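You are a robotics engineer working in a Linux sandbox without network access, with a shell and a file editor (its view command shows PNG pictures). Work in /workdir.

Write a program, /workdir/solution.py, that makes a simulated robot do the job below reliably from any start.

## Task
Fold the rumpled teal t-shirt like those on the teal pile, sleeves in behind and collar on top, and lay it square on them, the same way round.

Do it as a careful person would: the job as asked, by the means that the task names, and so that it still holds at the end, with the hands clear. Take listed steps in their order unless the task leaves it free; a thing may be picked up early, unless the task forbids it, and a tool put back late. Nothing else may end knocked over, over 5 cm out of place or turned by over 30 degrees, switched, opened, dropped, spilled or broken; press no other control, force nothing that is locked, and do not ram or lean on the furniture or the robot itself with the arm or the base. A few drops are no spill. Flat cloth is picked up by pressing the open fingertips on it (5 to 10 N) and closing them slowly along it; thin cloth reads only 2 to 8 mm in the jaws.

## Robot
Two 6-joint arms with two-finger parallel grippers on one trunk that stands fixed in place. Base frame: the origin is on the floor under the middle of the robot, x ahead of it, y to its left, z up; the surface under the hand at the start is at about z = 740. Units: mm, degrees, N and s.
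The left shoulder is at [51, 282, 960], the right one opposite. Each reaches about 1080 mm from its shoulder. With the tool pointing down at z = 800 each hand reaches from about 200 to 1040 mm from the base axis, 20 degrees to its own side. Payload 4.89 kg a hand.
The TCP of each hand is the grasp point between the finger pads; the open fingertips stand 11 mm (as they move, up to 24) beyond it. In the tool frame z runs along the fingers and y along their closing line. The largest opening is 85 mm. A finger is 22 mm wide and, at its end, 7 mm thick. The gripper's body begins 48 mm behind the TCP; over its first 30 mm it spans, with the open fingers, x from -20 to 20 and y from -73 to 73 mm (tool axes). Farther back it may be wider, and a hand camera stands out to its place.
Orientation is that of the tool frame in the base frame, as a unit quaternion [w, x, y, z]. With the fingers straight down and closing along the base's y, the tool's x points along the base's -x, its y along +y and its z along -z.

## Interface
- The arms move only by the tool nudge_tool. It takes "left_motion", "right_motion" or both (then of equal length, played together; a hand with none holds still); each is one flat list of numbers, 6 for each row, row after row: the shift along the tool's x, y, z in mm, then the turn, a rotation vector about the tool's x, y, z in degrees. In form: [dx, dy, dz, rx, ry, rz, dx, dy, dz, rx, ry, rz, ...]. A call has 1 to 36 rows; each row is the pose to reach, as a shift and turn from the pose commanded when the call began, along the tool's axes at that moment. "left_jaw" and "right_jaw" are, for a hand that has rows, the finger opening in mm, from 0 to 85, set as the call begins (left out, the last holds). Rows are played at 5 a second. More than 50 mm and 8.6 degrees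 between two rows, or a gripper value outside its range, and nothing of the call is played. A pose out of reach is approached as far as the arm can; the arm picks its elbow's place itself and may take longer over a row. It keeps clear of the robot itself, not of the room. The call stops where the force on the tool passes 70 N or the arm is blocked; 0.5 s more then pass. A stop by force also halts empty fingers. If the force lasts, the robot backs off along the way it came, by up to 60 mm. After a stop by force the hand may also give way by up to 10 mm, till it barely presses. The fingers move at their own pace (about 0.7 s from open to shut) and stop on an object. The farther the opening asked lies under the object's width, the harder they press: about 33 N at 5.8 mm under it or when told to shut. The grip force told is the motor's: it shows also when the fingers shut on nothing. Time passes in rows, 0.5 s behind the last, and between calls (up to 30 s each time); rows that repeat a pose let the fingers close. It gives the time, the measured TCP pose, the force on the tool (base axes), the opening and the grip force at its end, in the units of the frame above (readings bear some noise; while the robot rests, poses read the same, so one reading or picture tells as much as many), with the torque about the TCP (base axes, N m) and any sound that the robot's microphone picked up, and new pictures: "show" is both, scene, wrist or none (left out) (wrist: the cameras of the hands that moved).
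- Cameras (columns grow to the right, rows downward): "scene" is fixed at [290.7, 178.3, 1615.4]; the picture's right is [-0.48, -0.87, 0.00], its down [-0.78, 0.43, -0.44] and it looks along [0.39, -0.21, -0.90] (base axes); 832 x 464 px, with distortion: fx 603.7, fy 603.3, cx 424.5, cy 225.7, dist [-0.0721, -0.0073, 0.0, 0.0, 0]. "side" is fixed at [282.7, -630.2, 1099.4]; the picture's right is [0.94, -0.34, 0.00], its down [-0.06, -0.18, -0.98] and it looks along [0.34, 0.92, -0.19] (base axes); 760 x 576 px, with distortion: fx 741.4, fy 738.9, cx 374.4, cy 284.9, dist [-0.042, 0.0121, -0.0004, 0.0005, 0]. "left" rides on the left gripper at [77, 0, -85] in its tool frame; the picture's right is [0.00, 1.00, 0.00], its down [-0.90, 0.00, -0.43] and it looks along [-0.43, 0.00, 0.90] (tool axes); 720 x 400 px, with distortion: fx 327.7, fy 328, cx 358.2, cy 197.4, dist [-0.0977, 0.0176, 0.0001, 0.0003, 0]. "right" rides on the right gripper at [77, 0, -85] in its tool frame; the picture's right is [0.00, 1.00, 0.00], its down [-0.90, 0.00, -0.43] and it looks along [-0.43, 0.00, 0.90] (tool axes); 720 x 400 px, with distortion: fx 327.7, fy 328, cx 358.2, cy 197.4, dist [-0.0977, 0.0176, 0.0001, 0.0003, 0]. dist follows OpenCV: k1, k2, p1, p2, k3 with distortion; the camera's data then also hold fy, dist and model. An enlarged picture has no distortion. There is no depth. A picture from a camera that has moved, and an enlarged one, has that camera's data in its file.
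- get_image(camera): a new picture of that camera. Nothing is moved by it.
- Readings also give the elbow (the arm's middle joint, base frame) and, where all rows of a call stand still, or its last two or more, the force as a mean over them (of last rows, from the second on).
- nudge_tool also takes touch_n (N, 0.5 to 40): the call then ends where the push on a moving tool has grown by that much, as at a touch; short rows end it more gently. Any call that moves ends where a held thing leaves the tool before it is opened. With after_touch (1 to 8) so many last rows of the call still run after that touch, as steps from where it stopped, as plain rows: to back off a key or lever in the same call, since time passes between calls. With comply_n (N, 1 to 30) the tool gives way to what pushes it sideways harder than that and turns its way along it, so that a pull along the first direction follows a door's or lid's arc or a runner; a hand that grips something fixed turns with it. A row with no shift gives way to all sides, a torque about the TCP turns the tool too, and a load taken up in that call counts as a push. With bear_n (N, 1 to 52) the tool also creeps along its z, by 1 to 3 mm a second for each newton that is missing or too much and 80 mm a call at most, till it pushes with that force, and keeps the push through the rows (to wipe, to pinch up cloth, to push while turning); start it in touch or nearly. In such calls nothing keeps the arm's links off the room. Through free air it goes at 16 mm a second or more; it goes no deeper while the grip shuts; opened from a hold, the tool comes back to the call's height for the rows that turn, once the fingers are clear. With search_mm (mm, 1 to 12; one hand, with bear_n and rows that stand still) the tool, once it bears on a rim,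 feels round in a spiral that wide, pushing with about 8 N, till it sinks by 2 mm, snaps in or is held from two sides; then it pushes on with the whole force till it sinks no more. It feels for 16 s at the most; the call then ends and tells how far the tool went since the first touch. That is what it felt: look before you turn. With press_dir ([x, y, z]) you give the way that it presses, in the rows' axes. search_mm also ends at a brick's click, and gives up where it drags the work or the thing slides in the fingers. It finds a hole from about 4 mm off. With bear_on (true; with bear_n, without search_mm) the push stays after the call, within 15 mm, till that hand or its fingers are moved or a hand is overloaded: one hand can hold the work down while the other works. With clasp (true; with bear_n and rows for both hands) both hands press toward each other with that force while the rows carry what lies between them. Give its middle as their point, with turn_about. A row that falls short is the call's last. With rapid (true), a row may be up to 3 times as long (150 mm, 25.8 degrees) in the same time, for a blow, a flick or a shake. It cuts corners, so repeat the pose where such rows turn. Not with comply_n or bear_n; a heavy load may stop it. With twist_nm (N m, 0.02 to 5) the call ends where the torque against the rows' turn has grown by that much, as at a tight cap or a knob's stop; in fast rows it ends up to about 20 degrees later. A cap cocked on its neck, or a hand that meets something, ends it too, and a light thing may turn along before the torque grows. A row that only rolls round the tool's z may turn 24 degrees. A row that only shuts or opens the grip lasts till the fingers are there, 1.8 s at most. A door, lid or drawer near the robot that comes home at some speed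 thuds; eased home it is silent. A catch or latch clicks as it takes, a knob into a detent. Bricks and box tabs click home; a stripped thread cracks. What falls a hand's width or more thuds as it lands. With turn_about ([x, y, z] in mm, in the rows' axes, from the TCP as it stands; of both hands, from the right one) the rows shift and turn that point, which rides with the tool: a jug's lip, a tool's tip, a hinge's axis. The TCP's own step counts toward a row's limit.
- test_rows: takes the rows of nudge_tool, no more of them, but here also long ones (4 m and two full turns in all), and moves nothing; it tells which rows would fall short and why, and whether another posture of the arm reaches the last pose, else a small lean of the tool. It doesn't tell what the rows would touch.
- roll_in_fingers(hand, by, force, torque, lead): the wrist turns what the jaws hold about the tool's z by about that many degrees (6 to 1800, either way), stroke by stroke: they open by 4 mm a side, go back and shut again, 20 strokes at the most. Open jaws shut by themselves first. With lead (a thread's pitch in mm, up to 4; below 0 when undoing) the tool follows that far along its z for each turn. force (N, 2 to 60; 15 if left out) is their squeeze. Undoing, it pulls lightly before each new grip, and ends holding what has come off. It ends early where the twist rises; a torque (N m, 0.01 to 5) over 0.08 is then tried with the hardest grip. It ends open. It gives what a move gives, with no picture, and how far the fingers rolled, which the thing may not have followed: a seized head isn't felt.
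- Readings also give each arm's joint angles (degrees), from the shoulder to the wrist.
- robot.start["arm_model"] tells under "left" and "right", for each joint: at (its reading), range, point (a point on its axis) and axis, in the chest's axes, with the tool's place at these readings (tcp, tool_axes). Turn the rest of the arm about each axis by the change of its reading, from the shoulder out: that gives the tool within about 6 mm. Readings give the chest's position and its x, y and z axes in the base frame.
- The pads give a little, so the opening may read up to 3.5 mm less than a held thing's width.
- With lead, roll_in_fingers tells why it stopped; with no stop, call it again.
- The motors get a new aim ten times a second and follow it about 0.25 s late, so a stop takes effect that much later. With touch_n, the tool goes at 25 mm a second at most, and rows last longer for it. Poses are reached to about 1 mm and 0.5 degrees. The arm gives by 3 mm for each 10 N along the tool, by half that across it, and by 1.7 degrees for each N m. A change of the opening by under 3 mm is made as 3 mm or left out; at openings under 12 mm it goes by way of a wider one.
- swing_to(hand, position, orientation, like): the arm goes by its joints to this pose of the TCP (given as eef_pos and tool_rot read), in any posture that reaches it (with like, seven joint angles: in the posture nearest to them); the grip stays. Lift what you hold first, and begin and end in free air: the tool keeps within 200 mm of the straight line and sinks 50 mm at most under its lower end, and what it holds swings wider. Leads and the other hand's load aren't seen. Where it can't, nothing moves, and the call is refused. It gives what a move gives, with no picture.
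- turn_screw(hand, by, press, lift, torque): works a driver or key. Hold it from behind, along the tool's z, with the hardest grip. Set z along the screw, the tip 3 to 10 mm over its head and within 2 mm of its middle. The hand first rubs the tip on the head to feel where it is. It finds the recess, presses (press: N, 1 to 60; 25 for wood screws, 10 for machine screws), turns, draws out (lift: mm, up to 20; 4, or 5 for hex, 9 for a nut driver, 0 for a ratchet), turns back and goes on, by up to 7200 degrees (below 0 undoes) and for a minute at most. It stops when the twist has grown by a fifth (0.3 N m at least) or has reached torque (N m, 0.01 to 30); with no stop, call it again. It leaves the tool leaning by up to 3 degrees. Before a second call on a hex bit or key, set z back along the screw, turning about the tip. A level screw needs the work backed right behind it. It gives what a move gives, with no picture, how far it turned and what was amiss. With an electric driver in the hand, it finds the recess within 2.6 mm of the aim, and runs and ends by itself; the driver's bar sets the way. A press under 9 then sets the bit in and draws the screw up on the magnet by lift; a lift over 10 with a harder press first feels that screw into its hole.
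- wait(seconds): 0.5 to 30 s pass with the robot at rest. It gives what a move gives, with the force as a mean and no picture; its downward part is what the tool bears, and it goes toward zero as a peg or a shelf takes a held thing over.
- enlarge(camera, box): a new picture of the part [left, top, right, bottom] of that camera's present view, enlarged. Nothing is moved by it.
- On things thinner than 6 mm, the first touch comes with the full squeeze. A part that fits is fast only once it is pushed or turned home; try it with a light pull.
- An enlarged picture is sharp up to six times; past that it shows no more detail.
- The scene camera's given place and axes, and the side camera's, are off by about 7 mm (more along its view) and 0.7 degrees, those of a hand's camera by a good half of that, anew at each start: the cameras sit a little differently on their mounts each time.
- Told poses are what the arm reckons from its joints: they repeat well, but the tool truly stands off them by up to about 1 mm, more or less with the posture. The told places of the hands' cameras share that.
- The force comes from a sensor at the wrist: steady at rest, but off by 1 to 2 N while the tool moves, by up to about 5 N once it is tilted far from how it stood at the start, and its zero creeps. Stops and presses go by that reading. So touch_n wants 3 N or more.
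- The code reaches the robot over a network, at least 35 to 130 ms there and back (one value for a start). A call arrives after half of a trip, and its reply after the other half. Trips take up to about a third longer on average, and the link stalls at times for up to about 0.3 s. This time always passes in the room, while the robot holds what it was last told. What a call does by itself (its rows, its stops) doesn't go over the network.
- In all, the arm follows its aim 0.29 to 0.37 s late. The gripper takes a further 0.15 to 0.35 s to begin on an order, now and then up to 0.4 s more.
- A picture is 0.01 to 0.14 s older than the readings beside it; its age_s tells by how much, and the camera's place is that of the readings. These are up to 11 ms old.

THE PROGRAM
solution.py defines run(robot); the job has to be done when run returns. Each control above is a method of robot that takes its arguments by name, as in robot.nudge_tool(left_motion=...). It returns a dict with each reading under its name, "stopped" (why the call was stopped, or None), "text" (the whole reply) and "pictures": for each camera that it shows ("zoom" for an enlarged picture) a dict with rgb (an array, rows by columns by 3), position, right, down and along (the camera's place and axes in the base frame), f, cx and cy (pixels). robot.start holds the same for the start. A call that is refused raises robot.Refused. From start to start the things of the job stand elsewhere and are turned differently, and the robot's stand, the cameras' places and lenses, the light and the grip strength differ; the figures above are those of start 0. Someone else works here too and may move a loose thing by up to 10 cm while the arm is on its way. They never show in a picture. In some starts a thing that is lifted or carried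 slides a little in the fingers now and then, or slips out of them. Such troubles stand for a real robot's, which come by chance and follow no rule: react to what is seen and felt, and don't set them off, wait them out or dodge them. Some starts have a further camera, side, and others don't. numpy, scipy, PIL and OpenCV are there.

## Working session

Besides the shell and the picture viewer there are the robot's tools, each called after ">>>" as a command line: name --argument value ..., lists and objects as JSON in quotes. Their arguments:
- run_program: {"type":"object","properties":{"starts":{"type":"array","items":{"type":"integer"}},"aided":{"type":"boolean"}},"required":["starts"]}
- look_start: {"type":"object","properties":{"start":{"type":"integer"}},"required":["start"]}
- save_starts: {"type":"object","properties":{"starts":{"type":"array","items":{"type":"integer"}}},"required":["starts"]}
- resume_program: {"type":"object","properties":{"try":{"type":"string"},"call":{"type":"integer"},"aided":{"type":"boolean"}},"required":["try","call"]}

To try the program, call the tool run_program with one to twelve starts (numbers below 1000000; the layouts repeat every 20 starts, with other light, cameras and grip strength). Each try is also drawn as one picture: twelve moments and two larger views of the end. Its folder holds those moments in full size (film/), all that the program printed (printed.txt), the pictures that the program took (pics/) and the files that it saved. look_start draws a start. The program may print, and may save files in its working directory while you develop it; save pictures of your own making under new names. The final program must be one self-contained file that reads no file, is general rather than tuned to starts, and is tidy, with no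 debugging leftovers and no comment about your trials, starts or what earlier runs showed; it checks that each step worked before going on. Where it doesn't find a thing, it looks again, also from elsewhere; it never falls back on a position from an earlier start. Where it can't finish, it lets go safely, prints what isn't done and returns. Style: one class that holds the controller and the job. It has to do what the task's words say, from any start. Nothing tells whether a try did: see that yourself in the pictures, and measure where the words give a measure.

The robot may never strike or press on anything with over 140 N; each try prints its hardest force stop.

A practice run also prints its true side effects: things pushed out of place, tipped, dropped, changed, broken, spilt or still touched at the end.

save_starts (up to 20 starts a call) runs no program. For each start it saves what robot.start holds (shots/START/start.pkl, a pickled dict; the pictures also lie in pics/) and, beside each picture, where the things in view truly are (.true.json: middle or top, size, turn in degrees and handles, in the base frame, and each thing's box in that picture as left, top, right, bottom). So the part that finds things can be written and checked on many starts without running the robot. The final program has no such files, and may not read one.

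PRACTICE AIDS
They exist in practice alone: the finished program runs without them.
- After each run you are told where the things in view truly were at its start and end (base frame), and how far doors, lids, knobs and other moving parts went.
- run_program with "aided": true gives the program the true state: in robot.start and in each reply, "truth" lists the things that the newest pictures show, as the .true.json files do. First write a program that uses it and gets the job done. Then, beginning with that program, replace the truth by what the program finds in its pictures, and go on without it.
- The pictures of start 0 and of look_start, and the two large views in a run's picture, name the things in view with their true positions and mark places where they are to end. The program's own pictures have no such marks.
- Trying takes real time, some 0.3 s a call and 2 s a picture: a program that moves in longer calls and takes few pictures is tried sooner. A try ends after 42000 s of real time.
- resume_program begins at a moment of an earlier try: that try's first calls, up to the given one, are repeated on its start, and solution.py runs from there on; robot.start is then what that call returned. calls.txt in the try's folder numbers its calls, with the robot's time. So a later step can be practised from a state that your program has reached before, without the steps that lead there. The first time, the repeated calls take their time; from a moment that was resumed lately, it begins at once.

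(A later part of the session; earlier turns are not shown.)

```bash
cd /workdir; sed -n 520,800p dev/core.py
```

```text
        if cost.min(initial=1) > 0.7:
            raise RuntimeError('no corner shows')
        tip = points[cost.argmin()]
        return tip, unit(points[abs(points - tip) < 55].mean() - tip)

    def see_end(self, hand, near, direction, facing):
        """The shirt's points in a view of its end in a direction, and the corner at that end."""
        for _ in range(3):
            pictures = self.move({hand: self.vantage(hand, near, 580, facing)}, rest=1, show='wrist', jaws={hand: OPENING})
            points, bluntness = self.outline([pictures[hand]], grid(near, direction, 400, 440))
            beyond = ((points - near) / direction).real
            end = beyond.max(initial=-250)
            if -150 < end < 170:
                return points, points[(bluntness - beyond / 300).argmin()]
            near += end * direction
        raise RuntimeError('the end of the shirt is not seen')

    @staticmethod
    def find_hem(points, mark, direction):
        """Each hand's corner, if points end beyond a mark in a broad, straight edge."""
        corners = [points[(points / (direction * turn(angle))).real.argmax()] for angle in (45, -45)]
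        edge = corners[1] - corners[0]
        bulge = ((points - corners[0]) / unit(edge)).imag.max()
        if 330 < abs(edge) < 560 and bulge < 40 and all(((corner - mark) / direction).real > 0 for corner in corners):
            return dict(zip(HANDS, sorted(corners, key=lambda corner: -corner.imag)))
        return None

    def measure_shirt(self, near, heading, facing):
        """The shirt's points, and the frame of its lettering if the print lies flat on top."""
        places = grid(near, heading, 300, 400)
        cloth, ink, _ = self.see_shirt(self.look(near, toward(facing, self.outward(self.eye, near))), places)
        if not cloth.any():
            raise RuntimeError('the shirt is not where it was laid')
        *frame, score = self.match_print(places, ink)
        return places[cloth], frame if score > 0.6 else None

    def lies_face_down(self, chest):
        """Whether the fixed camera shows plain cloth where the print should lie."""
        picture = self.robot.get_image(camera='scene')['pictures']['scene']
        cloth, ink = self.cloth_and_ink(self.top_view([picture], grid(chest, 1, 160, 160), 4))
        return cloth.mean() > 0.5 and ink.sum() * PIXEL ** 2 < 1000

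    # ------------------------------------------------------------- the table

    def scan(self):
        """Pictures of the table, and the masks of the shirt and of the pile in the floor plan."""
        start = {hand: self.stop_of(hand)[0] for hand in HANDS}
        places = self.floor_plan
        pictures = []
        for aside in (0, 35):
            facings = {hand: turn(aside * SIDE[hand]) for hand in HANDS}
            for ahead, lean in ((300, 0), (500, 20), (560, 38)):
                stage = {hand: (complex(min(ahead, place.real), place.imag), 600, facings[hand], lean * facings[hand])
                         for hand, place in start.items()}
                pictures += self.move(stage, rest=2, show='wrist').values()
            cloth = self.cloth_and_ink(self.top_view(pictures, places, 10))[0]
            found = patches(morph(cloth, cv2.MORPH_OPEN, 30), 20000)[:2]
            if len(found) == 2:
                return pictures, *sorted(found, key=lambda patch: patch.sum() / np.prod(self.box(places[patch])[2:]))
        raise RuntimeError('the shirt and the pile were not both found')

    def survey(self):
        """Finds the pile, the shirt and the free part of the table."""
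        places = self.floor_plan
        pictures, heap, pile = self.scan()
        shirt = places[heap].mean()
        self.eye = self.nearer_hand(places[pile].mean())
        self.measure_pile(places[pile].mean())
        self.map_table(pictures, heap)
        if max(self.overreach(hand, self.work_middle, 0) for hand in HANDS) > 150:
            raise RuntimeError('the free table is not within reach of both hands')
        bare = (self.clearance > 60) & ~morph(heap, cv2.MORPH_DILATE, 200)
        self.table += self.feel_height(places[bare][abs(places[bare] - shirt).argmin()], 0)
        self.pile_top = self.feel_height(self.pile - 100 * self.pile_heading, self.pile_top + 20)
        self.adjust_eye()
        self.shirt = shirt

    def adjust_eye(self):
        """Finds how far the camera's pictures lie off, from two views of the pile's print."""
        self.measure_pile(self.pile)
        middle, heading, score = self.see_pile(self.away, spread=3)
        if score > 0.7:
            shift = middle - self.pile + (heading - self.pile_heading) * self.pile_print
            error = shift / (self.away - self.pile_heading)
            self.eye_error += error
            self.pile -= error * self.pile_heading

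    def map_table(self, pictures, heap):
        """Notes how far each place lies inside the bare table beside the pile."""
        places = self.floor_plan
        contours = []
        for picture in pictures:
            colour = np.log(cv2.GaussianBlur(np.float32(picture['rgb']), (0, 0), 1.2) + 20)
            contours.append(dict(picture, rgb=1 - cv2.morphologyEx(colour, cv2.MORPH_GRADIENT, np.ones((3, 3)))))
        bare = self.top_view(contours, places, 0).min(2) > 0.93
        brightness = self.top_view(pictures, places, 0).mean(2)
        bare &= brightness > 0.45 * np.median(brightness[bare & morph(heap, cv2.MORPH_DILATE, 200)])
        local = (places - self.pile) / self.pile_heading
        self.work_side = 1 if local[heap].mean().imag > 0 else -1
        beside = (local.real < WORK_DEPTH) & (local.imag * self.work_side > self.pile_width / 2)
        free = morph((bare | morph(heap, cv2.MORPH_DILATE, 70)) & beside, cv2.MORPH_OPEN, 150)
        free = ndimage.binary_fill_holes(max(patches(free, 0), key=lambda patch: (patch & heap).sum()))
        self.clearance = PIXEL * (ndimage.distance_transform_edt(free) - ndimage.distance_transform_edt(~free))
        self.work_middle = places[self.clearance > 0.9 * self.clearance.max()].mean()

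    def room(self, places):
        """How far places lie inside the free table."""
        cells = (places - self.floor_plan[0, 0]) / PIXEL
        return ndimage.map_coordinates(self.clearance, [cells.real, cells.imag], order=0, cval=-200)

    def plan(self, cloth, reaches, angles, slide=0):
        """Origin and heading, at one of the angles to the pile's, at which points of cloth lie
        on free table, clear of the pile and its slide, and the hands reach their (hand, point,
        height); height 0 stands for a pinch."""
        origins = self.floor_plan[::8, ::8][self.clearance[::8, ::8] > -40]
        best = (np.inf,)
        for angle in angles:
            heading = self.pile_heading * turn(angle)
            places = origins[:, None] + heading * cloth
            room = self.room(places)
            cost = (np.maximum(30 - room, 0) ** 2).mean(1) * 4 - np.minimum(room.min(1), 100)
            cost += 3 * np.maximum(15 - self.off_pile(places + slide * self.away).min(1), 0) ** 2
            cost += 3 * abs(angle - np.mean(angles)) + 0.3 * abs(origins)
            for hand, point, height in reaches:
                cost += self.overreach(hand, origins + heading * point, height) ** 2
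                if not height:
                    cost += np.maximum(PINCH_ROOM - self.room(origins + heading * point), 0) ** 2
            best = min(best, (cost.min(), angle, cost.argmin()))
        return origins[best[2]], self.pile_heading * turn(best[1])

    def abreast(self, origin, heading, way, span, sense=1):
        """Stages that take two hands along a way, side by side and within their reach; with
        a sense of -1 the left hand is on the right of the way."""
        facing = heading * sense
        stages = []
        for along, height, *lean in way:
            places = {hand: origin + heading * along + 0.5j * SIDE[hand] * facing * span for hand in HANDS}
            back = max(map(self.overshoot, places.values())) * self.pile_heading
            farther = max(HANDS, key=lambda hand: abs(places[hand] - back - self.shoulder[hand]))
            excess = self.distance(farther, places[farther] - back, height) - 1055
            back += 1.15 * max(excess, 0) * self.outward(farther, places[farther])
            stages.append({hand: (place - back, height, facing, sum(lean) * heading) for hand, place in places.items()})
        return stages

    # ------------------------------------------------------------- spreading

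    def take_corners(self, tips, first_inset=18):
        """Has each hand look closely at its corner and pinch it, till the grips hold."""
        for inset in (first_inset, first_inset + 8, 35):
            pictures = self.move({hand: self.vantage(hand, tip, 340) for hand, tip in tips.items()},
                                 rest=1, show='wrist', jaws=dict.fromkeys(tips, OPENING))
            grips = {}
            for hand in tips:
                tips[hand], inward = self.find_corner(pictures[hand], tips[hand])
                outward = self.outward(hand, tips[hand])
                far = self.overreach(hand, tips[hand], 0) > 30
                grips[hand] = (tips[hand] + inset * inward, outward if far else toward(inward, outward - 1j * SIDE[hand]))
            self.pinch(grips)
            tips = {hand: tip for hand, tip in tips.items() if hand not in self.holders()}
            if not tips:
                return
            self.release(*tips)
        raise RuntimeError('a corner was not gripped')

    def take_heap(self):
        """With empty hands, takes the corner that sticks out most from the shirt."""
        places = grid(self.work_middle, 1, 560, 600)
        for near in (self.shirt, self.work_middle + 180 * self.pile_heading, self.work_middle - 180 * self.pile_heading):
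            points, bluntness = self.outline(self.look(near), places)
            if len(points) and abs(points.mean() - near) > 60:
                points, bluntness = self.outline(self.look(points.mean()), places)
            if len(points):
                break
        else:
            return self.take_from_pile()
        self.shirt = points.mean()
        reached = {hand: abs(points - self.shoulder[hand]) < 1000 for hand in HANDS}
        awkward = ~(reached['left'] | reached['right']) | (self.room(points) < -15)
        best = (bluntness + 0.2 * awkward).argmin()
        hands = [hand for hand in (OTHER[self.eye], self.eye) if reached[hand][best]] or [self.nearer_hand(points[best])]
        hand = hands[self.setbacks % len(hands)]
        self.move({OTHER[hand]: self.parking(OTHER[hand])})
        return self.take_corners({hand: points[best]}, 11)

    def take_from_pile(self):
        """Takes hold of the shirt that lies on the pile, by a shoulder."""
        place = self.pile + self.pile_heading * (self.pile_length / 2 - 60) - 80 * self.away
        self.move({self.eye: (place, 200, self.pile_heading, 0), OTHER[self.eye]: self.parking(OTHER[self.eye])})
        self.pinch({self.eye: (place, self.pile_heading)}, level=self.pile_top + 6)
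        self.check_grip(self.eye)

    def take_second(self, hand, tip):
        """Takes a corner with the free hand; the other gives it room, or lets go."""
        anchor = OTHER[hand]
        place, height, facing, _ = self.stop_of(anchor)
        aside = max(120 - SIDE[anchor] * (place - tip).imag, 0)
        place += 1j * SIDE[anchor] * aside
        if aside > 130 or abs(place - tip) < 250:
            self.release(anchor)
            self.move({anchor: self.parking(anchor)})
        elif aside:
            self.move({anchor: (place, height + aside, facing, 0)})
        self.take_corners({hand: tip})

    def take_tail(self):
        """With one hand holding, trails the shirt over the table and takes its other end."""
        hand, = self.holders()
        free = OTHER[hand]
        reaches = [(hand, *stop) for stop in TRAIL] + [(free, TAIL, 0)]
        origin, heading = self.plan(rectangle(TAIL - 70, -10, 90), reaches, SIDE[hand] * np.arange(5, 86, 10))
        place, height, facing, _ = self.stop_of(hand)
        way = [{hand: (origin + heading * along, height, 1, 0)} for along, height in TRAIL]
        self.shirt = origin + heading * TAIL / 2
        self.move({hand: (place, max(height, 300), facing, 0), free: self.parking(free)}, way[0], ramp=0.4, rest=2)
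        self.check_grip(hand)
        self.move(way[1], speed=380, ramp=0.2)
        near = origin + heading * TAIL
        self.take_second(free, self.see_end(free, near, -heading, toward(1j * heading, self.outward(free, near)))[1])
        self.crosswise = True

    def pull_taut(self, stage_at, step):
        """Lifts the shirt with both hands and draws them apart; returns the taut span."""
        span = self.held_span() - 25
        self.move(*self.hoist(stage_at(span)), speed=450, ramp=0.4, rest=1)
        slack = self.tension()
        while span < 780:
            self.check_grip(*HANDS)
            span += step
            self.move(stage_at(span), speed=130)
            if self.tension() - slack > 3:
                return span - min((self.tension() - slack - 3) * 4, step)
        return span

    def lay(self, origin, heading, way, span):
        """Takes both hands along a way; at its end they come nearer together."""
        self.move(*self.abreast(origin, heading, way[:-1], span), *self.abreast(origin, heading, way[-1:], min(span, 440)),
                  speed=350, ramp=0.2)

    def lay_out(self):
        """With both hands holding, lays the shirt out and takes the corners at its lower end.
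        Where that end is the shoulders, returns the shirt's points and its lettering's frame."""
        older, newer = self.holders()
        crosswise, self.crosswise = self.crosswise, False
        reaches = [(hand, along + 220j * SIDE[hand], height) for hand in HANDS for along, height in (LONG_LAY[-1], (60, 0))]
        origin, heading = self.plan(rectangle(-60, 420, 265), reaches, np.arange(-30, 31, 10))
        self.shirt = origin + 200 * heading
        start = max(LONG_LAY[0][0], (330 - origin.real) / heading.real)
        span = self.pull_taut(lambda span: self.abreast(origin, heading, [(start, LONG_LAY[0][1])], span)[0], 50)
        by_hem = span < HEM_SPAN and not crosswise
        way = [(max(along, start), height) for along, height in (LONG_LAY if by_hem else LAY)]
        self.lay(origin, heading, way, span)
        if by_hem:
            return self.study_end(*self.turn_face_up(origin, heading, way, span))
        dropped = self.stop_of(older)[0]
        self.release(older)
        points, tip = self.see_end(older, origin + max(70, start + 120) * heading, -heading, heading)
        hem = None if crosswise else self.find_hem(points, origin + 210 * heading, -heading)
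        local = (tip - origin) / heading
        if local.real > 230:
            return None
        if hem or local.imag * SIDE[newer] > 60:
            self.release(newer)
            return self.take_corners(hem or {newer: tip, older: dropped})
        return self.take_second(older, tip)

    def turn_face_up(self, origin, heading, way, span):
        """Lays the shirt the other way if its back is on top, and lets go; returns where its
        end lies and in which direction."""
        end, direction = origin + heading * way[0][0], -heading
        if self.lies_face_down(end + 210 * heading):
            way = [(way[0][0] + way[-1][0] - along, height) for along, height in way]
            self.move(*self.abreast(origin, heading, way[:1], span), speed=400, ramp=0.6, rest=3)
            self.check_grip(*HANDS)
            end, direction = np.mean([self.stop_of(hand)[0] for hand in HANDS]), heading
            self.lay(origin, heading, way, span)
        self.release(*HANDS)
        return end, direction

    def study_end(self, end, direction):
        """The shirt's points and its lettering's frame if the shoulders lie at the laid end;
        else takes the corners that lie there."""
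```

```bash
cd /workdir; sed -n 800,1040p dev/core.py
```

```text
        else takes the corners that lie there."""
        points, frame = self.measure_shirt(end - 150 * direction, direction, direction)
        if frame:
            return points, *frame
        tip = points[(points / direction).real.argmax()]
        return self.take_corners(self.find_hem(points, end - 370 * direction, direction) or {self.nearer_hand(tip): tip})

    def spread(self):
        """Works on the shirt until its shoulders lie flat; returns its points and its lettering's frame."""
        for _ in range(16):
            if self.reading['t'] > LAST_STEP:
                break
            try:
                shirt = (self.take_heap, self.take_tail, self.lay_out)[len(self.holders())]()
                if shirt:
                    return shirt
            except RuntimeError as trouble:
                self.note(trouble)
                self.shirt = self.work_middle
                empty = [hand for hand in HANDS if hand not in self.holders()]
                if empty:
                    self.release(*empty)
        raise RuntimeError('the shirt did not open out')

    # -------------------------------------------------------------- the pile

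    def side_way(self):
        """The way that lays the side folds, as (distance away from the pile's middle, height,
        lean of the hand on the pile's side, lean of the hand that reaches across)."""
        half = self.pile_width / 2
        return np.array(((-130, 515, -35, 45), (-60, 450, -20, 45), (half - 73, 370, 10, 45), (half - 31, 325, 20, 45),
                         (half - 31, 240, 20, 45), (10, 135, 30, 40), (19 - half, 42, 35, 35))) + (0, self.pile_top, 0, 0)

    def side_grips(self, length):
        """Where the hands hold the line of a side fold, in the frame of the half-folded shirt.
        The grip toward the collar has to take in the hem, which lies underneath."""
        across = 1j * self.work_side * (self.pile_width / 2 - 3)
        return {self.eye: min(HEM_HOLD - 1.5 * length, length / 2 - 45) + across, OTHER[self.eye]: 28 - length / 2 + across}

    def shortfall(self, grips):
        """By how much the hands stay short of the way that lays the side folds."""
        across, height = self.side_way().T[:2]
        for short in range(0, 400, 5):
            if all(self.distance(hand, self.pile + self.pile_heading * grip.real + self.away * (across - short),
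                                 height).max() < 1078 for hand, grip in grips.items()):
                return short
        raise RuntimeError('the pile is out of reach')

    def slide_needed(self):
        short = self.shortfall(self.side_grips(self.fold_length))
        return short - 15 if short > EASY_SHORTFALL else 0

    def slide_pile(self, distance):
        """Pushes the pile by the open fingers, away from the free table or, below 0, toward it."""
        hand = self.eye
        facing = np.sign(distance) * self.away
        lean, contact = (15 * self.away, 14) if distance > 0 else (40 * self.away, 24)
        touching = self.pile - 6 * self.pile_heading - facing * (self.pile_width / 2 + contact)
        low = 8 + self.tip_depth(85, lean)

        def stop(ahead, height):
            return {hand: (touching + ahead * facing, height, facing, lean)}

        self.move({**stop(45, 260), OTHER[hand]: self.parking(OTHER[hand])}, stop(45, self.pile_top + 70), jaws={hand: 85})
        self.move(stop(-26, self.pile_top + 45), stop(-26, low), speed=100, touch_n=12)
        self.move(stop(abs(distance), low), speed=90, ramp=0.2)
        self.pile += distance * self.away
        self.move(stop(abs(distance) - 20, low + 10), stop(abs(distance) - 20, 260))

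    def bring_pile_near(self):
        """Draws the pile toward the free table, if both hands cannot reach over it."""
        for _ in range(3):
            self.find_pile_again()
            slide = self.slide_needed()
            if not slide:
                return
            self.pile_home = self.pile_home or self.pile
            self.slide_pile(-slide)
        raise RuntimeError('the pile does not come within reach')

    def put_pile_back(self):
        """Pushes the pile back to where it stood."""
        if self.pile_home is None:
            return
        for _ in range(3):
            astray = ((self.pile_home - self.pile) / self.away).real
            if abs(astray) < 20:
                self.pile_home = None
                return
            self.slide_pile(astray)
            middle, _, score = self.see_pile(self.pile_heading)
            if score > 0.6:
                self.pile += ((middle - self.pile) / self.away).real * self.away
        raise RuntimeError('the pile is not back in its place')

    # --------------------------------------------------------------- folding

    @staticmethod
    def shoulder_grip(points, side):
        """A place far out on a shoulder, in the lettering's frame, at which it lies flat."""
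        across = np.arange(*SHOULDER_GRIP, 4)
        edge = np.array([points.real[abs(points.imag - side * line) < 3].max(initial=0) for line in across])
        misfit = abs(edge - np.interp(across, *np.transpose(SHOULDER_LINE)))
        best = (misfit - 0.4 * across).argmin()
        if misfit[best] > 60:
            raise RuntimeError('a shoulder does not lie flat')
        return complex(edge[best] - 19, side * across[best])

    @staticmethod
    def half_fold_way(length):
        """The way that lays the hem and then the chest over it, as (along, height, lean)."""
        fold, chest = -length / 2, length - GRIP_TO_COLLAR
        end, hem = fold + chest, fold + GRIP_TO_HEM - chest - 20
        return ((hem + 40, GRIP_TO_HEM + 45), (hem - 90, GRIP_TO_HEM - 40), (fold - 35, chest + 25),
                (fold - 10, chest - 15, 10), (end - 40, 105, 25), (end - 8, 65, 25), (end, 34, 20))

    def fold_in_half(self, points, lettering, heading):
        """Lifts the shirt by its shoulders and lays the chest over the hem; returns its frame."""
        sense = 1 if heading.real > 0 else -1
        grips = {hand: self.shoulder_grip((points - lettering) / heading, sense * SIDE[hand]) for hand in HANDS}
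        self.pinch({hand: (lettering + heading * grip, sense * heading) for hand, grip in grips.items()})
        self.check_grip(*HANDS)
        length = self.fold_length
        way, side_grips = self.half_fold_way(length), self.side_grips(length)
        reaches = [(hand, along + 190j * sense * SIDE[hand], height) for hand in HANDS for along, height, *_ in way[1:]]
        reaches += [(hand, grip, 0) for hand, grip in side_grips.items()]
        angles = np.arange(35, 76, 10) if sense > 0 else np.arange(95, 146, 10)
        cloth = np.r_[rectangle(-length / 2, length / 2 - 50, 225), rectangle(0, length / 2, 90)]
        origin, heading = self.plan(cloth, reaches, -self.work_side * angles, self.slide_needed())
        self.shirt = origin
        middle = origin + 0.5j * heading * sum(grip.imag for grip in grips.values())
        span = self.pull_taut(lambda span: self.abreast(middle, heading, way[:1], span, sense)[0], 30) - 15
        self.move(*self.abreast(middle, heading, way, span, sense), speed=250, ramp=0.4)
        self.release(*HANDS)
        return origin, heading

    def fold_to_length(self, points, lettering, heading):
        """Folds the shirt in half till it is as long as the pile; returns middle, heading and length."""
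        for _ in range(3):
            near, heading = self.fold_in_half(points, lettering, heading)
            self.bring_pile_near()
            points, frame = self.measure_shirt(near, heading, 1j * heading)
            if not frame:
                raise RuntimeError('the print does not lie flat')
            lettering, heading = frame
            local = (points - lettering) / heading
            fold = np.median([local.real[abs(local.imag - across) < 3].min(initial=0) for across in range(-120, 121, 20)])
            if abs(COLLAR - fold - self.pile_length) < 21:
                return lettering + heading * (fold + COLLAR) / 2, heading, COLLAR - fold
        raise RuntimeError('the half fold has the wrong length')

    def fold_onto_pile(self, middle, heading, length):
        """Lifts the half-folded shirt along one side fold and lays it on the pile, sides under."""
        grips = self.side_grips(length)
        way = self.side_way()
        way[:-1, 0] -= self.shortfall(grips)
        self.pinch({hand: (middle + heading * grip, heading) for hand, grip in grips.items()}, opening=80)
        self.check_grip(*HANDS)
        facings = {hand: self.stop_of(hand)[2] / heading * self.pile_heading for hand in HANDS}
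        stages = []
        for across, height, near_lean, far_lean in way:
            leans = {self.eye: near_lean * self.away, OTHER[self.eye]: far_lean * self.away + 14 * self.pile_heading}
            stages.append({hand: (self.pile + self.pile_heading * grip.real + self.away * across, height, facings[hand], leans[hand])
                           for hand, grip in grips.items()})
        self.move(*self.hoist(stages[0]), speed=400, ramp=0.6, rest=2)
        self.check_grip(*HANDS)
        self.move(*stages[1:], speed=250, ramp=0.4)
        self.check_grip(*HANDS)
        self.release(*HANDS, opening=35)

    def inspect(self):
        """What is amiss with the shirt that was laid on the pile."""
        places = grid(self.pile, self.pile_heading, 300, 220)
        cloth, ink = self.cloth_and_ink(self.top_view(self.look(self.pile, self.away), places, self.pile_top + 8))
        lettering, heading, score = self.match_print(places, ink)
        offset = (lettering + COLLAR * heading - self.pile) / self.pile_heading - self.pile_length / 2
        faults = {'its print is creased or hidden': score < 0.85,
                  'its collar is not over that of the pile': max(abs(offset.real), abs(offset.imag)) > 25,
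                  'it lies askew': abs(np.angle(heading / self.pile_heading, deg=True)) > 7,
                  'it sticks out': self.off_pile(places[morph(cloth, cv2.MORPH_OPEN, 12)]).max(initial=0) > 22}
        return [fault for fault, found in faults.items() if found]

    # --------------------------------------------------------------- the job

    def note(self, trouble):
        self.setbacks += 1
        print('Setback:', trouble)

    def let_go(self):
        """Lays whatever the hands hold on the free table and opens them."""
        holding = self.holders()
        for hand in HANDS:
            if hand not in holding:
                self.release(hand)
                self.move({hand: self.parking(hand)})
        if holding:
            self.shirt = self.work_middle + (self.pile - (self.pile_home or self.pile)) / 2
            span = min(self.held_span(), 220) if len(holding) == 2 else 0
            stages = self.abreast(self.shirt, 1, ((60, 720), (60, 450), (-100, 130)), span)
            self.move(*({hand: stage[hand] for hand in holding} for stage in stages), speed=400, ramp=0.2)
            self.release(*holding)

    def try_to(self, step, *arguments):
        """Does a step whose failure must not hold up the next."""
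        try:
            step(*arguments)
        except RuntimeError as trouble:
            self.note(trouble)

    def attempt(self, from_pile):
        """One go at the whole fold; returns what is amiss with the shirt on the pile."""
        if self.shirt is None:
            self.survey()
        if from_pile:
            self.take_from_pile()
        self.fold_onto_pile(*self.fold_to_length(*self.spread()))
        return self.inspect()

    def do_job(self):
        on_pile = False
        for _ in range(5):
            try:
                faults, on_pile = self.attempt(on_pile), True
            except RuntimeError as trouble:
                faults, on_pile = [str(trouble)], False
                self.try_to(self.let_go)
            if self.holders():
                self.try_to(self.release, *HANDS)
            self.try_to(self.put_pile_back)
            if not faults or self.reading['t'] > LAST_ATTEMPT:
                break
            self.note('; '.join(faults))
        self.try_to(self.move, {hand: self.parking(hand) for hand in HANDS})
        if self.pile_home:
            faults.append('the pile is not back in its place')
        print('Not done: ' + '; '.join(faults) if faults else 'The shirt lies folded on the pile.')


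def run(robot):
    ShirtFolder(robot).do_job()
```

```bash
cd /workdir; cat dev/wrap.py dev/batch4.py dev/mockrun.py dev/mock.py; cat /tmp/m3.py /tmp/ed.py; nproc; free -g
```

```text
"""Logging wrapper for practice runs."""
import os,re,time,pickle,traceback,inspect,numpy as np
import core
from core import *
class TimeUp(Exception): pass
def R(x): return np.round(x).astype(int).tolist() if not np.iscomplexobj(x) else complex(np.round(x))
class Spy:
    def __init__(s,r,limit):
        s.r=r; s.start=r.start; s.Refused=r.Refused; s.calls=[]; s.t0=time.time(); s.f=open('log.txt','a'); s.t=r.start['t']; s.limit=limit; s.truth=None; s.n=0; s.np=0; s.index=[]
    def log(s,*a): print('[%d|%.0f|%.1f]'%(s.n,time.time()-s.t0,s.t),*a,file=s.f,flush=True)
    def where(s):
        return '/'.join(f.function for f in reversed(inspect.stack(0)) if f.filename.endswith('core.py') and f.function not in('send','do_job','spread','move'))
    def call(s,n,k,extra=False):
        if time.time()-s.t0>s.limit and not extra: raise TimeUp
        o=getattr(s.r,n)(**k); s.n+=1; s.t=o.get('t',s.t); w=s.where()
        if not extra: s.calls.append((n,k,o))
        if 'left_eef_pos' in o:
            s.log(w,' '.join('%s%s F%s w%.1f'%(h[0].upper(),R(o[h+'_eef_pos']),R(o[h+'_contact_force']),o[h+'_grip_width']) for h in HANDS),o['stopped'] or '', *['| '+l[:160] for l in o.get('text','').split('\n') if re.search('short|reach|block|clear',l)])
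        for c,p in (o.get('pictures') or {}).items():
            s.np+=1; name='v%03d_%s.jpg'%(s.n,c); cv2.imwrite(name,p['rgb'][...,::-1],[1,92]); s.index.append((name,w,s.t,{a:b for a,b in p.items() if a!='rgb'}))
        for t in o.get('truth') or []:
            if t['name']=='teal t-shirt':
                if not s.truth or t.get('own_corners')!=s.truth.get('own_corners'): s.log('   TRUTH',{a:b for a,b in t.items() if a not in('box','name')})
                s.truth=t
        return o
    def __getattr__(s,n): return lambda **k:s.call(n,k)
    def snap(s,*cams):
        for c in cams:
            if c in s.start['pictures']: s.call('get_image',dict(camera=c),True)
    def dump(s): pickle.dump((s.start,s.calls),open('calls.pkl','wb')); pickle.dump(s.index,open('index.pkl','wb'))
class Logged(ShirtFolder):
    V={}
    def log(s,*a): s.robot.log('  ',*a)
    def holding(s): return any(0.3<s.reading[h+'_grip_width']<20 for h in HANDS)
    def move(s,*st,**k):
        if s.V.get('split') and k.get('speed')==250 and len(st)>4:
            n=len(st)//3
            for part in (st[:n],st[n:2*n],st[2*n:]): super().move(*part,**dict(k,ramp=0.2)); s.robot.snap('side','scene')
            return []
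        o=super().move(*st,**k)
        if s.holding() and k.get('speed')in(120,250,350,380,400): s.robot.snap('side','scene')
        return o
    def plan(s,*a):
        o,h=super().plan(*a); s.log('plan',R(o),R(np.angle(h,deg=True))); return o,h
    def find_corner(s,*a):
        t,i=super().find_corner(*a); s.log('corner',R(t),R(np.angle(i,deg=True))); return t,i
    def see_end(s,*a):
        p,t=super().see_end(*a); s.log('end',R(t),'expected',R(a[1])); return p,t
    def pull_taut(s,*a):
        o=super().pull_taut(*a); s.log('TAUT',round(o),s.holders()); s.story.append('T%d'%o); s.robot.snap('side','scene'); return o
    def fit_shoulders(s,*a):
        o=super().fit_shoulders(*a); s.log('fit',round(o[0],1),R(o[1]),R(np.angle(o[2],deg=True))); return o
    def take_heap(s): s.story.append('heap'); return super().take_heap()
    def take_tail(s): s.story.append('tail'); return super().take_tail()
    def fold_in_half(s,*a): s.story.append('half'); return super().fold_in_half(*a)
    def fold_onto_pile(s,*a): s.story.append('pile'); return super().fold_onto_pile(*a)
    def note(s,t):
        s.log('TROUBLE',t); x='!'+str(t)[:28]
        if s.story.count(x)<2: s.story.append(x)
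        s.robot.snap('side','scene')
    def find_hem(s,*a):
        o=ShirtFolder.find_hem(*a); s.log('hem',o and {h:R(p) for h,p in o.items()}); s.hem_seen=bool(o)
        if o: s.story.append('hem')
        return o
    hem_seen=False
    def shoulder_grip(s,pts,side):
        if side<0: s.log('top edge',[round(pts.real[abs(pts.imag-a)<3].max(initial=-999)) for a in range(-320,321,40)])
        o=super().shoulder_grip(pts,side); s.log('grip',R(o)); return o
    story=[]
    def match_print(s,*a,**k):
        t=super().match_print(*a,**k); s.log('match',R(t[0]),round(np.angle(t[1],deg=True),1),round(float(t[2]),2)); return t
    def survey(s):
        o=super().survey(); s.log('survey',round(s.table,1),round(s.pile_top,1),{k:np.round(v,2) for k,v in s.pile.items() if k!='stamp'},np.round(s.eye_error,1)); return o
    def let_go(s):
        s.log('LET GO')
        if time.time()-s.robot.t0>s.V.get('last_start',1e9): raise TimeUp
        super().let_go()
def drive(robot,cls,limit,job=lambda f:f.do_job()):
    spy=Spy(robot,limit); f=cls(spy)
    try: job(f)
    except TimeUp: print('time up',round(spy.t))
    except Exception: spy.log(traceback.format_exc()); print(traceback.format_exc()[-200:])
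    try: spy.snap('scene','side')
    finally:
        spy.dump(); pickle.dump({k:v for k,v in f.__dict__.items() if k not in('robot',)},open('state.pkl','wb')); print(*f.story[:40],'end',round(spy.t),round(time.time()-spy.t0))
def start_number():
    m=re.search(r'start(\d+)',os.getcwd()); return int(m.group(1)) if m else 0
from wrap import *
VAR={0:dict(split=1,over=1),2:dict(over=1),4:dict(wide=1),5:dict(wide=1,split=1),7:dict(long=1,over=1),8:dict(left=1,lean=34,split=1),10:dict(wide=1),17:dict(split=1),
     14:dict(drag='y'),13:dict(drag='press',wide=1),6:dict(drag='x',over=1),3:dict(drag='y'),1:dict(drag='x')}
class F(Logged):
    min_lean=0
    def first_hand(s,t): return s.eye if s.V.get('left') else super().first_hand(t)
    def last_stage(s,origin,heading,way,span):
        if s.V.get('wide') and HEM_SPAN<span: return s.abreast(origin+60j*heading,heading,way,min(span-15,640))
        return super().last_stage(origin,heading,way,span)
    def pull_taut(s,stage_at,step):
        if s.V.get('over') and s.hem_seen and step==50:
            g=stage_at(s.held_span()-25)
            s.move(*s.hoist({h:(v[0]+480*v[2],600,*v[2:]) for h,v in g.items()},via=0.9),speed=500,ramp=0.2)
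        s.hem_seen=False
        return super().pull_taut(stage_at,step)
    def check_half(s,p,f,c):
        s.log('half fold',round(f),'collar',round(c),'length',round(c-f),round(s.pile['length'])); s.story.append('L%d'%(c-f))
        s.log('half top edge',[round(p.real[abs(p.imag-a)<3].max(initial=-999)) for a in range(-200,201,40)])
        if abs(c-f-s.pile['length'])>60: raise RuntimeError('half length')
    def pinch_stop(s,hand,place,facing,opening,level):
        if s.min_lean: l=s.min_lean*toward(facing,s.outward(hand,place)); return place,level+s.tip_depth(opening,l),facing,l
        return super().pinch_stop(hand,place,facing,opening,level)
    def shoulder_pinch(s,g,up):
        s.up=up; s.story.append('up' if up else 'down')
        if not up: s.min_lean=s.V.get('lean',0)
        try: s.pinch(g)
        finally: s.min_lean=0
    def half_lean(s,lean,up): return lean if up else -lean*1.7
    def side_way(s,half):
        w=super().side_way(half)
        return w[:3]+((half+24,280,35,45),(half+5,250,35,45))+w[5:] if s.V.get('long') else w
    def offset(s,short=0):
        h=s.pile['heading']; away=-1j*s.work_side*h
        places=grid(s.pile['lettering']-short*away,h,200,200)
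        ink=s.cloth_and_ink(s.top_view(s.look(s.pile['middle']-short*away,h),places,s.pile_top+12))[1]
        p,t,sc=s.match_print(places,ink); o=(p-s.pile['lettering'])/h; s.log('OFFSET',R(o),round(np.angle(t/h,deg=True),1)); s.story.append('off%s'%R(o)); return -(o*h/away).real,sc
    def draw_over(s,d):
        m,sc=s.offset(d); s.robot.snap('side','scene')
        if sc>.6 and abs(m-d)<45: d=m
        mode=s.V.get('drag','y'); hand,h=s.eye,s.pile['heading']; away=-1j*s.work_side*h
        if mode=='y': return super().draw_over(d)
        place=s.pile['middle']+away*(s.pile['width']/2-d-25)
        if mode=='x':
            s.pinch({hand:(place,away)},opening=50,level=s.pile_top+5); s.check_grip(hand); z=s.pile_top+36
            s.move({hand:(place,z,away,0)},{hand:(place+away*d,z,away,25*away)},speed=120); s.release(hand,opening=45)
        else:
            l=20*away; z=s.pile_top+8+s.tip_depth(85,l)
            s.move({hand:(place,z+80,away,l)},jaws={hand:85}); s.move({hand:(place,z,away,l)},speed=200)
            inv=s.axes_of(hand).inv(); n=int(d/16)+1
            s.send({hand:[[0]*6]*3+[np.r_[inv.apply([(away*x).real,(away*x).imag,0]),0,0,0] for x in np.linspace(0,d,n+1)[1:]]},bear_n=5)
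            s.robot.snap('side','scene'); s.release(hand,opening=85)
    def close_views(s):
        h=s.pile['heading']
        try:
            for along in (110,-110): s.look(s.pile['middle']+along*h,h,380)
        except RuntimeError as t: s.log(t)
    def do_job(s):
        s.shirt=s.survey()
        for _ in range(4):
            try: s.fold_onto_pile(*s.fold_in_half(*s.spread())); s.offset(); s.close_views(); return
            except RuntimeError as t: s.note(t); s.let_go()
def run(robot):
    F.V=dict(VAR.get(start_number()%20,VAR[0]),last_start=8000)
    drive(robot,F,12000)
import sys,traceback,numpy as np
sys.path.insert(0,'/workdir/dev')
import core
from core import *
from mock import Mock,SHIRT
class F(ShirtFolder):
    k=0; again=0
    def stage(s,n): s.robot.stage=n; s.times.append((n,round(s.robot.d['t'])))
    def note(s,t):
        print('  trouble',s.robot.stage,t); s.n+=1; assert s.n<3
    def take_heap(s): s.stage('heap'); return super().take_heap()
    def take_tail(s): s.stage('tail'); s.k=0; return super().take_tail()
    def take_from_pile(s): s.stage('frompile'); s.robot.on=None; return super().take_from_pile()
    def lay_out(s):
        s.k+=1; s.stage('lay%d'%s.k); s.robot.taut=(780,700,480)[min(s.k,3)-1]; return super().lay_out()
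    def plan(s,*a):
        o,h=super().plan(*a); m=s.robot; s.plans.append((m.stage,complex(np.round((o-m.P)/m.E)),round(np.angle(h/m.E,deg=True))))
        if m.stage=='tail': m.draw([o+h*np.array([-490,-410-60j,-100-50j,-100+50j,-410+60j])])
        if m.stage=='lay1':
            l=s.lat*SIDE[s.holders()[0]]; m.draw([o+h*np.array([90+1j*l,280+1j*l+130j,280+230j,400+230j,400-230j,280-230j,280+1j*l-130j])])
        if m.stage=='lay2': m.draw([o+h*np.array([30+246j,30-246j,400-240j,400+240j])])
        if m.stage=='half':
            L=s.fold_length; hem=o+h*(L/2+18-685)
            P=SHIRT.copy(); P=np.where(P.real<667-L,667-L+1j*P.imag,P); m.taut=370
            m.draw([hem+h*P],(hem+h*439,h)); R=s.room(hem+h*P); s.plans.append(('room',int(R.min()),int(s.off_pile(hem+h*np.linspace(P,np.roll(P,1),9)+s.slide_needed()*s.away).min())))
        return o,h
    def lay(s,o,h,way,span):
        m=s.robot
        if m.stage.startswith('lay3'):
            end=np.mean([s.stop_of(x)[0] for x in HANDS]); e=h*np.sign(way[0][0]-way[-1][0]); hem=end-e*685
            P=SHIRT.copy(); P=np.where(P.real<240,240+1j*P.imag,P); rev=(e/h).real>0
            m.draw([hem+e*P],None if s.flip and not rev else (hem+e*439,e))
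            if rev: s.stage('lay3r')
        super().lay(o,h,way,span)
    def fold_in_half(s,*a): s.stage('half'); return super().fold_in_half(*a)
    def slide_pile(s,d): s.stage('slide'); s.plans.append(('slide',round(d))); super().slide_pile(d); s.stage('after')
    def fold_onto_pile(s,*a):
        s.stage('pile'); super().fold_onto_pile(*a); s.robot.on=53; s.robot.draw([]); s.stage('end')
    def inspect(s):
        o=super().inspect()
        if s.again: s.again=0; return o+['again']
        return o
def go(k,flip=False,lat=0,again=0):
    m=Mock(k); f=F(m); f.times=[]; f.plans=[]; f.flip=flip; f.lat=lat; f.n=0; f.setbacks=int(flip); f.again=again
    try: f.stage('survey'); f.do_job()
    except Exception: print(traceback.format_exc()[-400:])
    print(k,m.P,round(m.d['t']),round(m.slid),*['%s %s %s'%(p+('',))[:3] for p in f.plans if p[0] not in('lay2','lay3','len')]); print('   warn',*['%s %s'%(' '.join(a),str(b).replace(' ','')) for a,b in m.warn.items() if b[0]>5 and a[0]!='survey'],flush=True)
    return m,f
if __name__=='__main__':
    for k in map(int,sys.argv[1:]): m,f=go(k,False,170); go(k,True,-170)
    print(f.times)
"""Kinematic stand-in with a flat-picture renderer: catches program errors, reach and clearance trouble."""
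import sys,pickle,json,numpy as np,cv2
from scipy.spatial.transform import Rotation as Rot
H=('left','right'); BASE={'left':np.array([60.,420,960]),'right':np.array([60.,-420,960])}; SG={'left':-1,'right':1}
PILES={k:(650+386j,1) for k in (0,5,7,8,9,18,19)}
PILES.update({2:(450+386j,1),4:(550+386j,1),10:(800+386j,1),14:(800+436j,1),15:(800+436j,1),16:(700+436j,1),17:(750+436j,1),13:(750+486j,1),6:(700+536j,1),3:(750+586j,1),11:(750+586j,1),1:(600+736j,1),12:(850-250j,np.exp(-.25j*np.pi))})
def links(h,p,R):
    z=R[:,2]; W=p-242*z; d=W-BASE[h]; r=np.hypot(d[0],d[1])
    psi=np.arctan2(d[1],d[0])-SG[h]*np.arcsin(min(1,134/r)); n=np.array([-np.sin(psi),np.cos(psi),0]); u=np.array([np.cos(psi),np.sin(psi),0])
    a5=np.cross(z,n); a5/=np.linalg.norm(a5); W2=W-100*a5; W1=W2-SG[h]*134*n; v=W1-BASE[h]; D=np.linalg.norm(v)
    al=np.arctan2(v[2],v@u)+np.arccos(np.clip((425**2+D*D-392**2)/(2*425*D),-1,1)); E=BASE[h]+425*(np.cos(al)*u+np.array([0,0,np.sin(al)]))
    i=SG[h]*138*n; cam=p+R@[77,0,-85]
    roll=np.degrees(np.arctan2(a5@R[:,1],-a5@R[:,0]))
    return dict(reach=D,roll=roll,caps=[(BASE[h]+i,E+i,55),(E+i,E,55),(E,W1,45),(W1-SG[h]*15*n,W2,46),(W2,W,46),(W+0*z,p-75*z,45),(p-63*z-45*R[:,1],p-63*z+45*R[:,1],20),(p-100*z,cam,22),(p-48*z,p+15*z,10)])
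def pts(L): return np.array([np.r_[a+(b-a)*t,r] for a,b,r in L['caps'] for t in np.linspace(0,1,7)])
TEAL=(55,105,103)
SHIRT=np.array([0+246j,430+240j,400+285j,545+345j,625+238j,685+80j,668+40j]); SHIRT=np.r_[SHIRT,np.conj(SHIRT[::-1])]
class Mock:
    Refused=ValueError; verbose=True
    def __init__(s,k):
        s.k=k; s.start=pickle.load(open(f'/workdir/shots/{k}/start.pkl','rb')); s.d={a:b for a,b in s.start.items() if a!='pictures'}; s.d['t']=0
        s.P,s.E=PILES[k]; s.slid=0; s.on=None; s.scene=s.start['pictures']['scene']; s.drawn=None; s.warn={}; s.stage=''; s.pics=[]
        T=[t for t in json.load(open(f'/workdir/shots/{k}/pics/000_scene.true.json'))['things'] if t['name']=='teal t-shirt'][0]
        c=complex(*T['centre'][:2]); s.draw([c+np.exp(1j*np.arange(9)*.7)*np.array([130,100,140,110,150,100,140,120,135])],(c+20*s.E,s.E))
        s.cmd={h:s.pose(h) for h in H}
    def px(s,p): q=(np.asarray(p)-s.P)/s.E; return np.stack([(q.imag+1500)/2,(q.real+900)/2],-1)
    def poly(s,p,c): cv2.fillPoly(s.tex,[np.int32(np.round(s.px(p)*16))],c,cv2.LINE_AA,4)
    def rect(s,o,e,a0,a1,b0,b1,c): s.poly(o+e*np.array([a0+1j*b0,a1+1j*b0,a1+1j*b1,a0+1j*b1]),c)
    def stamp(s,o,e):
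        W=(205,205,195)
        for b in np.linspace(-86,86,16): s.rect(o,e,-10,10,b-3,b+3,W)
        for b in np.linspace(-66,66,16): s.rect(o,e,-38,-32,b-2,b+2,W)
        s.rect(o,e,25,105,-22,22,W); s.rect(o,e,29,101,-18,18,TEAL); s.rect(o,e,45,85,-3,3,(200,180,60))
    def draw(s,polys,stamp=None):
        s.drawn=(polys,stamp)
        s.tex=np.full((900,1100,3),30,np.uint8); R=lambda *a:s.rect(s.P,s.E,*a)
        R(-250,900,-1290,700,(170,165,155)); R(-190,-30,-1000,-745,(170,140,30)); R(0,110,-1020,-835,(150,60,40)); R(230,420,-1250,-830,(90,90,90))
        for p in polys: s.poly(p,TEAL)
        if stamp: s.stamp(*stamp)
        s.low=s.tex; s.tex=np.zeros_like(s.low)
        Q=s.P+1j*s.E*s.slid; s.poly(Q+s.E*np.array([-178+141j,154+141j,178+80j,164,178-80j,154-141j,-178-141j]),TEAL); s.stamp(Q-(s.on or 85)*s.E,s.E); s.top=s.tex
    def pose(s,h):
        q=s.d[h+'_tool_rot']; return np.array(s.d[h+'_eef_pos'],float),Rot.from_quat([*q[1:],q[0]]).as_matrix()
    def picture(s,h):
        if h=='scene': c={k:np.array(v) for k,v in s.scene.items() if k in('position','right','down','along','f','fy','cx','cy')}; c['dist']=[0]*5; v,u=np.mgrid[:464,:832]
        else: p,R=s.pose(h); c=dict(position=p+R@[77,0,-85],right=R@[0,1,0],down=R@[-.903,0,-.43],along=R@[-.43,0,.903],f=328.,fy=328.,cx=358.,cy=197.,dist=[0,0,0,0,0]); v,u=np.mgrid[:400,:720]
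        ray=((u-c['cx'])/c['f'])[...,None]*c['right']+((v-c['cy'])/c['f'])[...,None]*c['down']+c['along']; out=[]
        for z,tex in ((742,s.low),(777,s.top)):
            t=(z-c['position'][2])/np.minimum(ray[...,2],-1e-3); q=np.float32(s.px(c['position'][0]+t*ray[...,0]+1j*(c['position'][1]+t*ray[...,1])))
            out.append(cv2.remap(tex,q[...,0],q[...,1],cv2.INTER_LINEAR))
        c['rgb']=np.where(out[1][...,1:2]>60,out[1],out[0]); s.pics.append(c); return c
    def note(s,what,v):
        key=(s.stage,what)
        if round(float(v))>s.warn.get(key,(0,))[0]: s.warn[key]=(round(float(v)),)+tuple(int(x) for h in H for x in s.now[h][0]-[s.P.real,s.P.imag,740]) if s.verbose else (round(float(v)),)
    def check(s,poses):
        Q={}; s.now=poses
        for h in H:
            L=links(h,*poses[h]); Q[h]=q=pts(L)
            if L['reach']>812: s.note(h+' reach',L['reach']-812)
            if L['reach']<200: s.note(h+' near',200-L['reach'])
            if abs(L['roll'])>172: s.note(h+' roll',abs(L['roll']))
            loc=(q[:,0]+1j*q[:,1]-s.P)/s.E
            for nm,v in (('wall',(loc.imag+q[:,3]).max()-234),('backwall',(loc.real+q[:,3]).max()-465),('table',(745-q[:-7,2]+q[:-7,3])[loc.real[:-7]>-280].max(initial=-1)),
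                 *[(nm,(q[:,3]+15-np.hypot(np.maximum(abs(loc-c)-r,0),np.maximum(q[:,2]-740-z,0))).max()) for nm,c,r,z in(('orange',80-856j,17,102),('spray',80-986j,22,130),('blower',-981j,28,130))],
                 ('stand',(q[:,3]+15-np.linalg.norm(np.maximum([234-loc.real,loc.imag+840,q[:,2]-1006],0),axis=0)).max())):
                if v>0: s.note(h+' '+nm,v)
        g=(np.linalg.norm(Q['left'][:,None,:3]-Q['right'][None,:,:3],axis=2)-Q['left'][:,None,3]-Q['right'][None,:,3]).min()
        if g<45:
            D=np.linalg.norm(Q['left'][:,None,:3]-Q['right'][None,:,:3],axis=2)-Q['left'][:,None,3]-Q['right'][None,:,3]; i,j=np.unravel_index(D.argmin(),D.shape); s.note('arms%d-%d'%(i//7,j//7),45-g)
    def nudge_tool(s,**k):
        rows={h:np.reshape(k[h+'_motion'],(-1,6)) for h in H if h+'_motion' in k}; n=len(next(iter(rows.values()))); assert 1<=n<=36 and all(len(r)==n for r in rows.values())
        m=3 if k.get('rapid') else 1; cur=dict(s.cmd); s.d['stopped']=None
        for i in range(n):
            for h,r in rows.items():
                p0,R0=s.cmd[h]; p=p0+R0@r[i,:3]; R=R0@Rot.from_rotvec(r[i,3:],degrees=True).as_matrix()
                if np.linalg.norm(p-cur[h][0])>50*m or np.degrees(Rot.from_matrix(cur[h][1].T@R).magnitude())>8.6*m: s.note('ROW TOO LONG',np.degrees(Rot.from_matrix(cur[h][1].T@R).magnitude()))
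                cur[h]=(p,R)
                if k.get('touch_n')==4:
                    q=(complex(*p[:2])-s.P)/s.E; z=803 if abs(q.real)<180 and abs(q.imag)<140 else 764
                    if p[2]<z: p[2]=z; s.d['stopped']='touch'
            s.check(cur)
            for h in rows:
                p=cur[h][0]; q=(complex(*p[:2])-s.P)/s.E-1j*s.slid
                if s.d[h+'_grip_width']>84 and p[2]<775 and abs(q.real)<100 and s.stage=='slide':
                    if 0<q.imag<165: s.slid-=165-q.imag
                    if -155<q.imag<0: s.slid+=155+q.imag
            if s.d['stopped']: break
        s.cmd=cur; s.d['t']+=n*.2+.65
        for h in rows:
            p,R=cur[h]; q=Rot.from_matrix(R).as_quat(); s.d[h+'_eef_pos']=p.round(1).tolist(); s.d[h+'_tool_rot']=[q[3],*q[:3]]
            s.d[h+'_contact_force']=[0,0,8 if p[2]<(815 if s.stage=='frompile' else 770) else 0]
            if h+'_jaw' in k:
                if k[h+'_jaw']==0: s.d['t']+=1.6/len(rows)
                s.d[h+'_grip_width']=max(k[h+'_jaw'],2)
        line=cur['left'][0]-cur['right'][0]; sp=np.linalg.norm(line)
        if getattr(s,'taut',None) and min(cur[h][0][2] for h in H)>1000:
            T=max(sp-s.taut,0)*.2*line/sp; s.d['left_contact_force']=(-T).tolist(); s.d['right_contact_force']=T.tolist()
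        if s.stage=='slide': s.draw(*s.drawn)
        return dict(s.d,pictures={h:s.picture(h) for h in rows} if k.get('show') else {})
    def before_picture(s): pass
    def get_image(s,camera): s.before_picture(); return {'pictures':{camera:s.picture(camera)}}
import sys,os; sys.path.insert(0,'/workdir/dev'); os.makedirs('/tmp/mk',exist_ok=True); os.chdir('/tmp/mk')
import importlib,mockrun,wrap; B=importlib.import_module(sys.argv[1])
from mock import Mock
class Sp(wrap.Spy):
    def __getattr__(s,n): return getattr(s.r,n) if n in('P','E','draw','d','stage') else super().__getattr__(n)
    def __setattr__(s,n,v): setattr(s.r,n,v) if n in('stage','taut') else object.__setattr__(s,n,v)
    def snap(s,*c): pass
class G(mockrun.F,B.F):
    note=B.F.note
    def fold_in_half(s,*a): s.stage('half'); return super().fold_in_half(*a)
    def fold_onto_pile(s,*a): s.stage('pile'); return super().fold_onto_pile(*a)
for k in map(int,sys.argv[2:]):
    m=Mock(k); G.V=B.VAR[k]; f=G(Sp(m,1e9)); f.story=[]; f.times=[]; f.plans=[]; f.flip=bool(G.V.get('left')); f.lat=0; f.n=0; m.stage='survey'
    f.do_job(); print(k,*f.story,round(m.d['t']),{' '.join(a):b for a,b in m.warn.items() if b[0]>5 and a[0]!='survey'})
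class Ed:
    def __init__(s,p): s.p=p; s.s=open(p).read()
    def rep(s,a,b,n=1):
        assert s.s.count(a)>=1,a
        if n: assert s.s.count(a)==n,(a,s.s.count(a))
        s.s=s.s.replace(a,b)
    def between(s,a,b,new):
        i=s.s.index(a); j=s.s.index(b,i) if b else len(s.s)
        s.s=s.s[:i]+new+s.s[j:]
    def save(s): open(s.p,'w').write(s.s)
2
               total        used        free      shared  buff/cache   available
Mem:               3           0           3           0           0           3
Swap:              0           0           0
```

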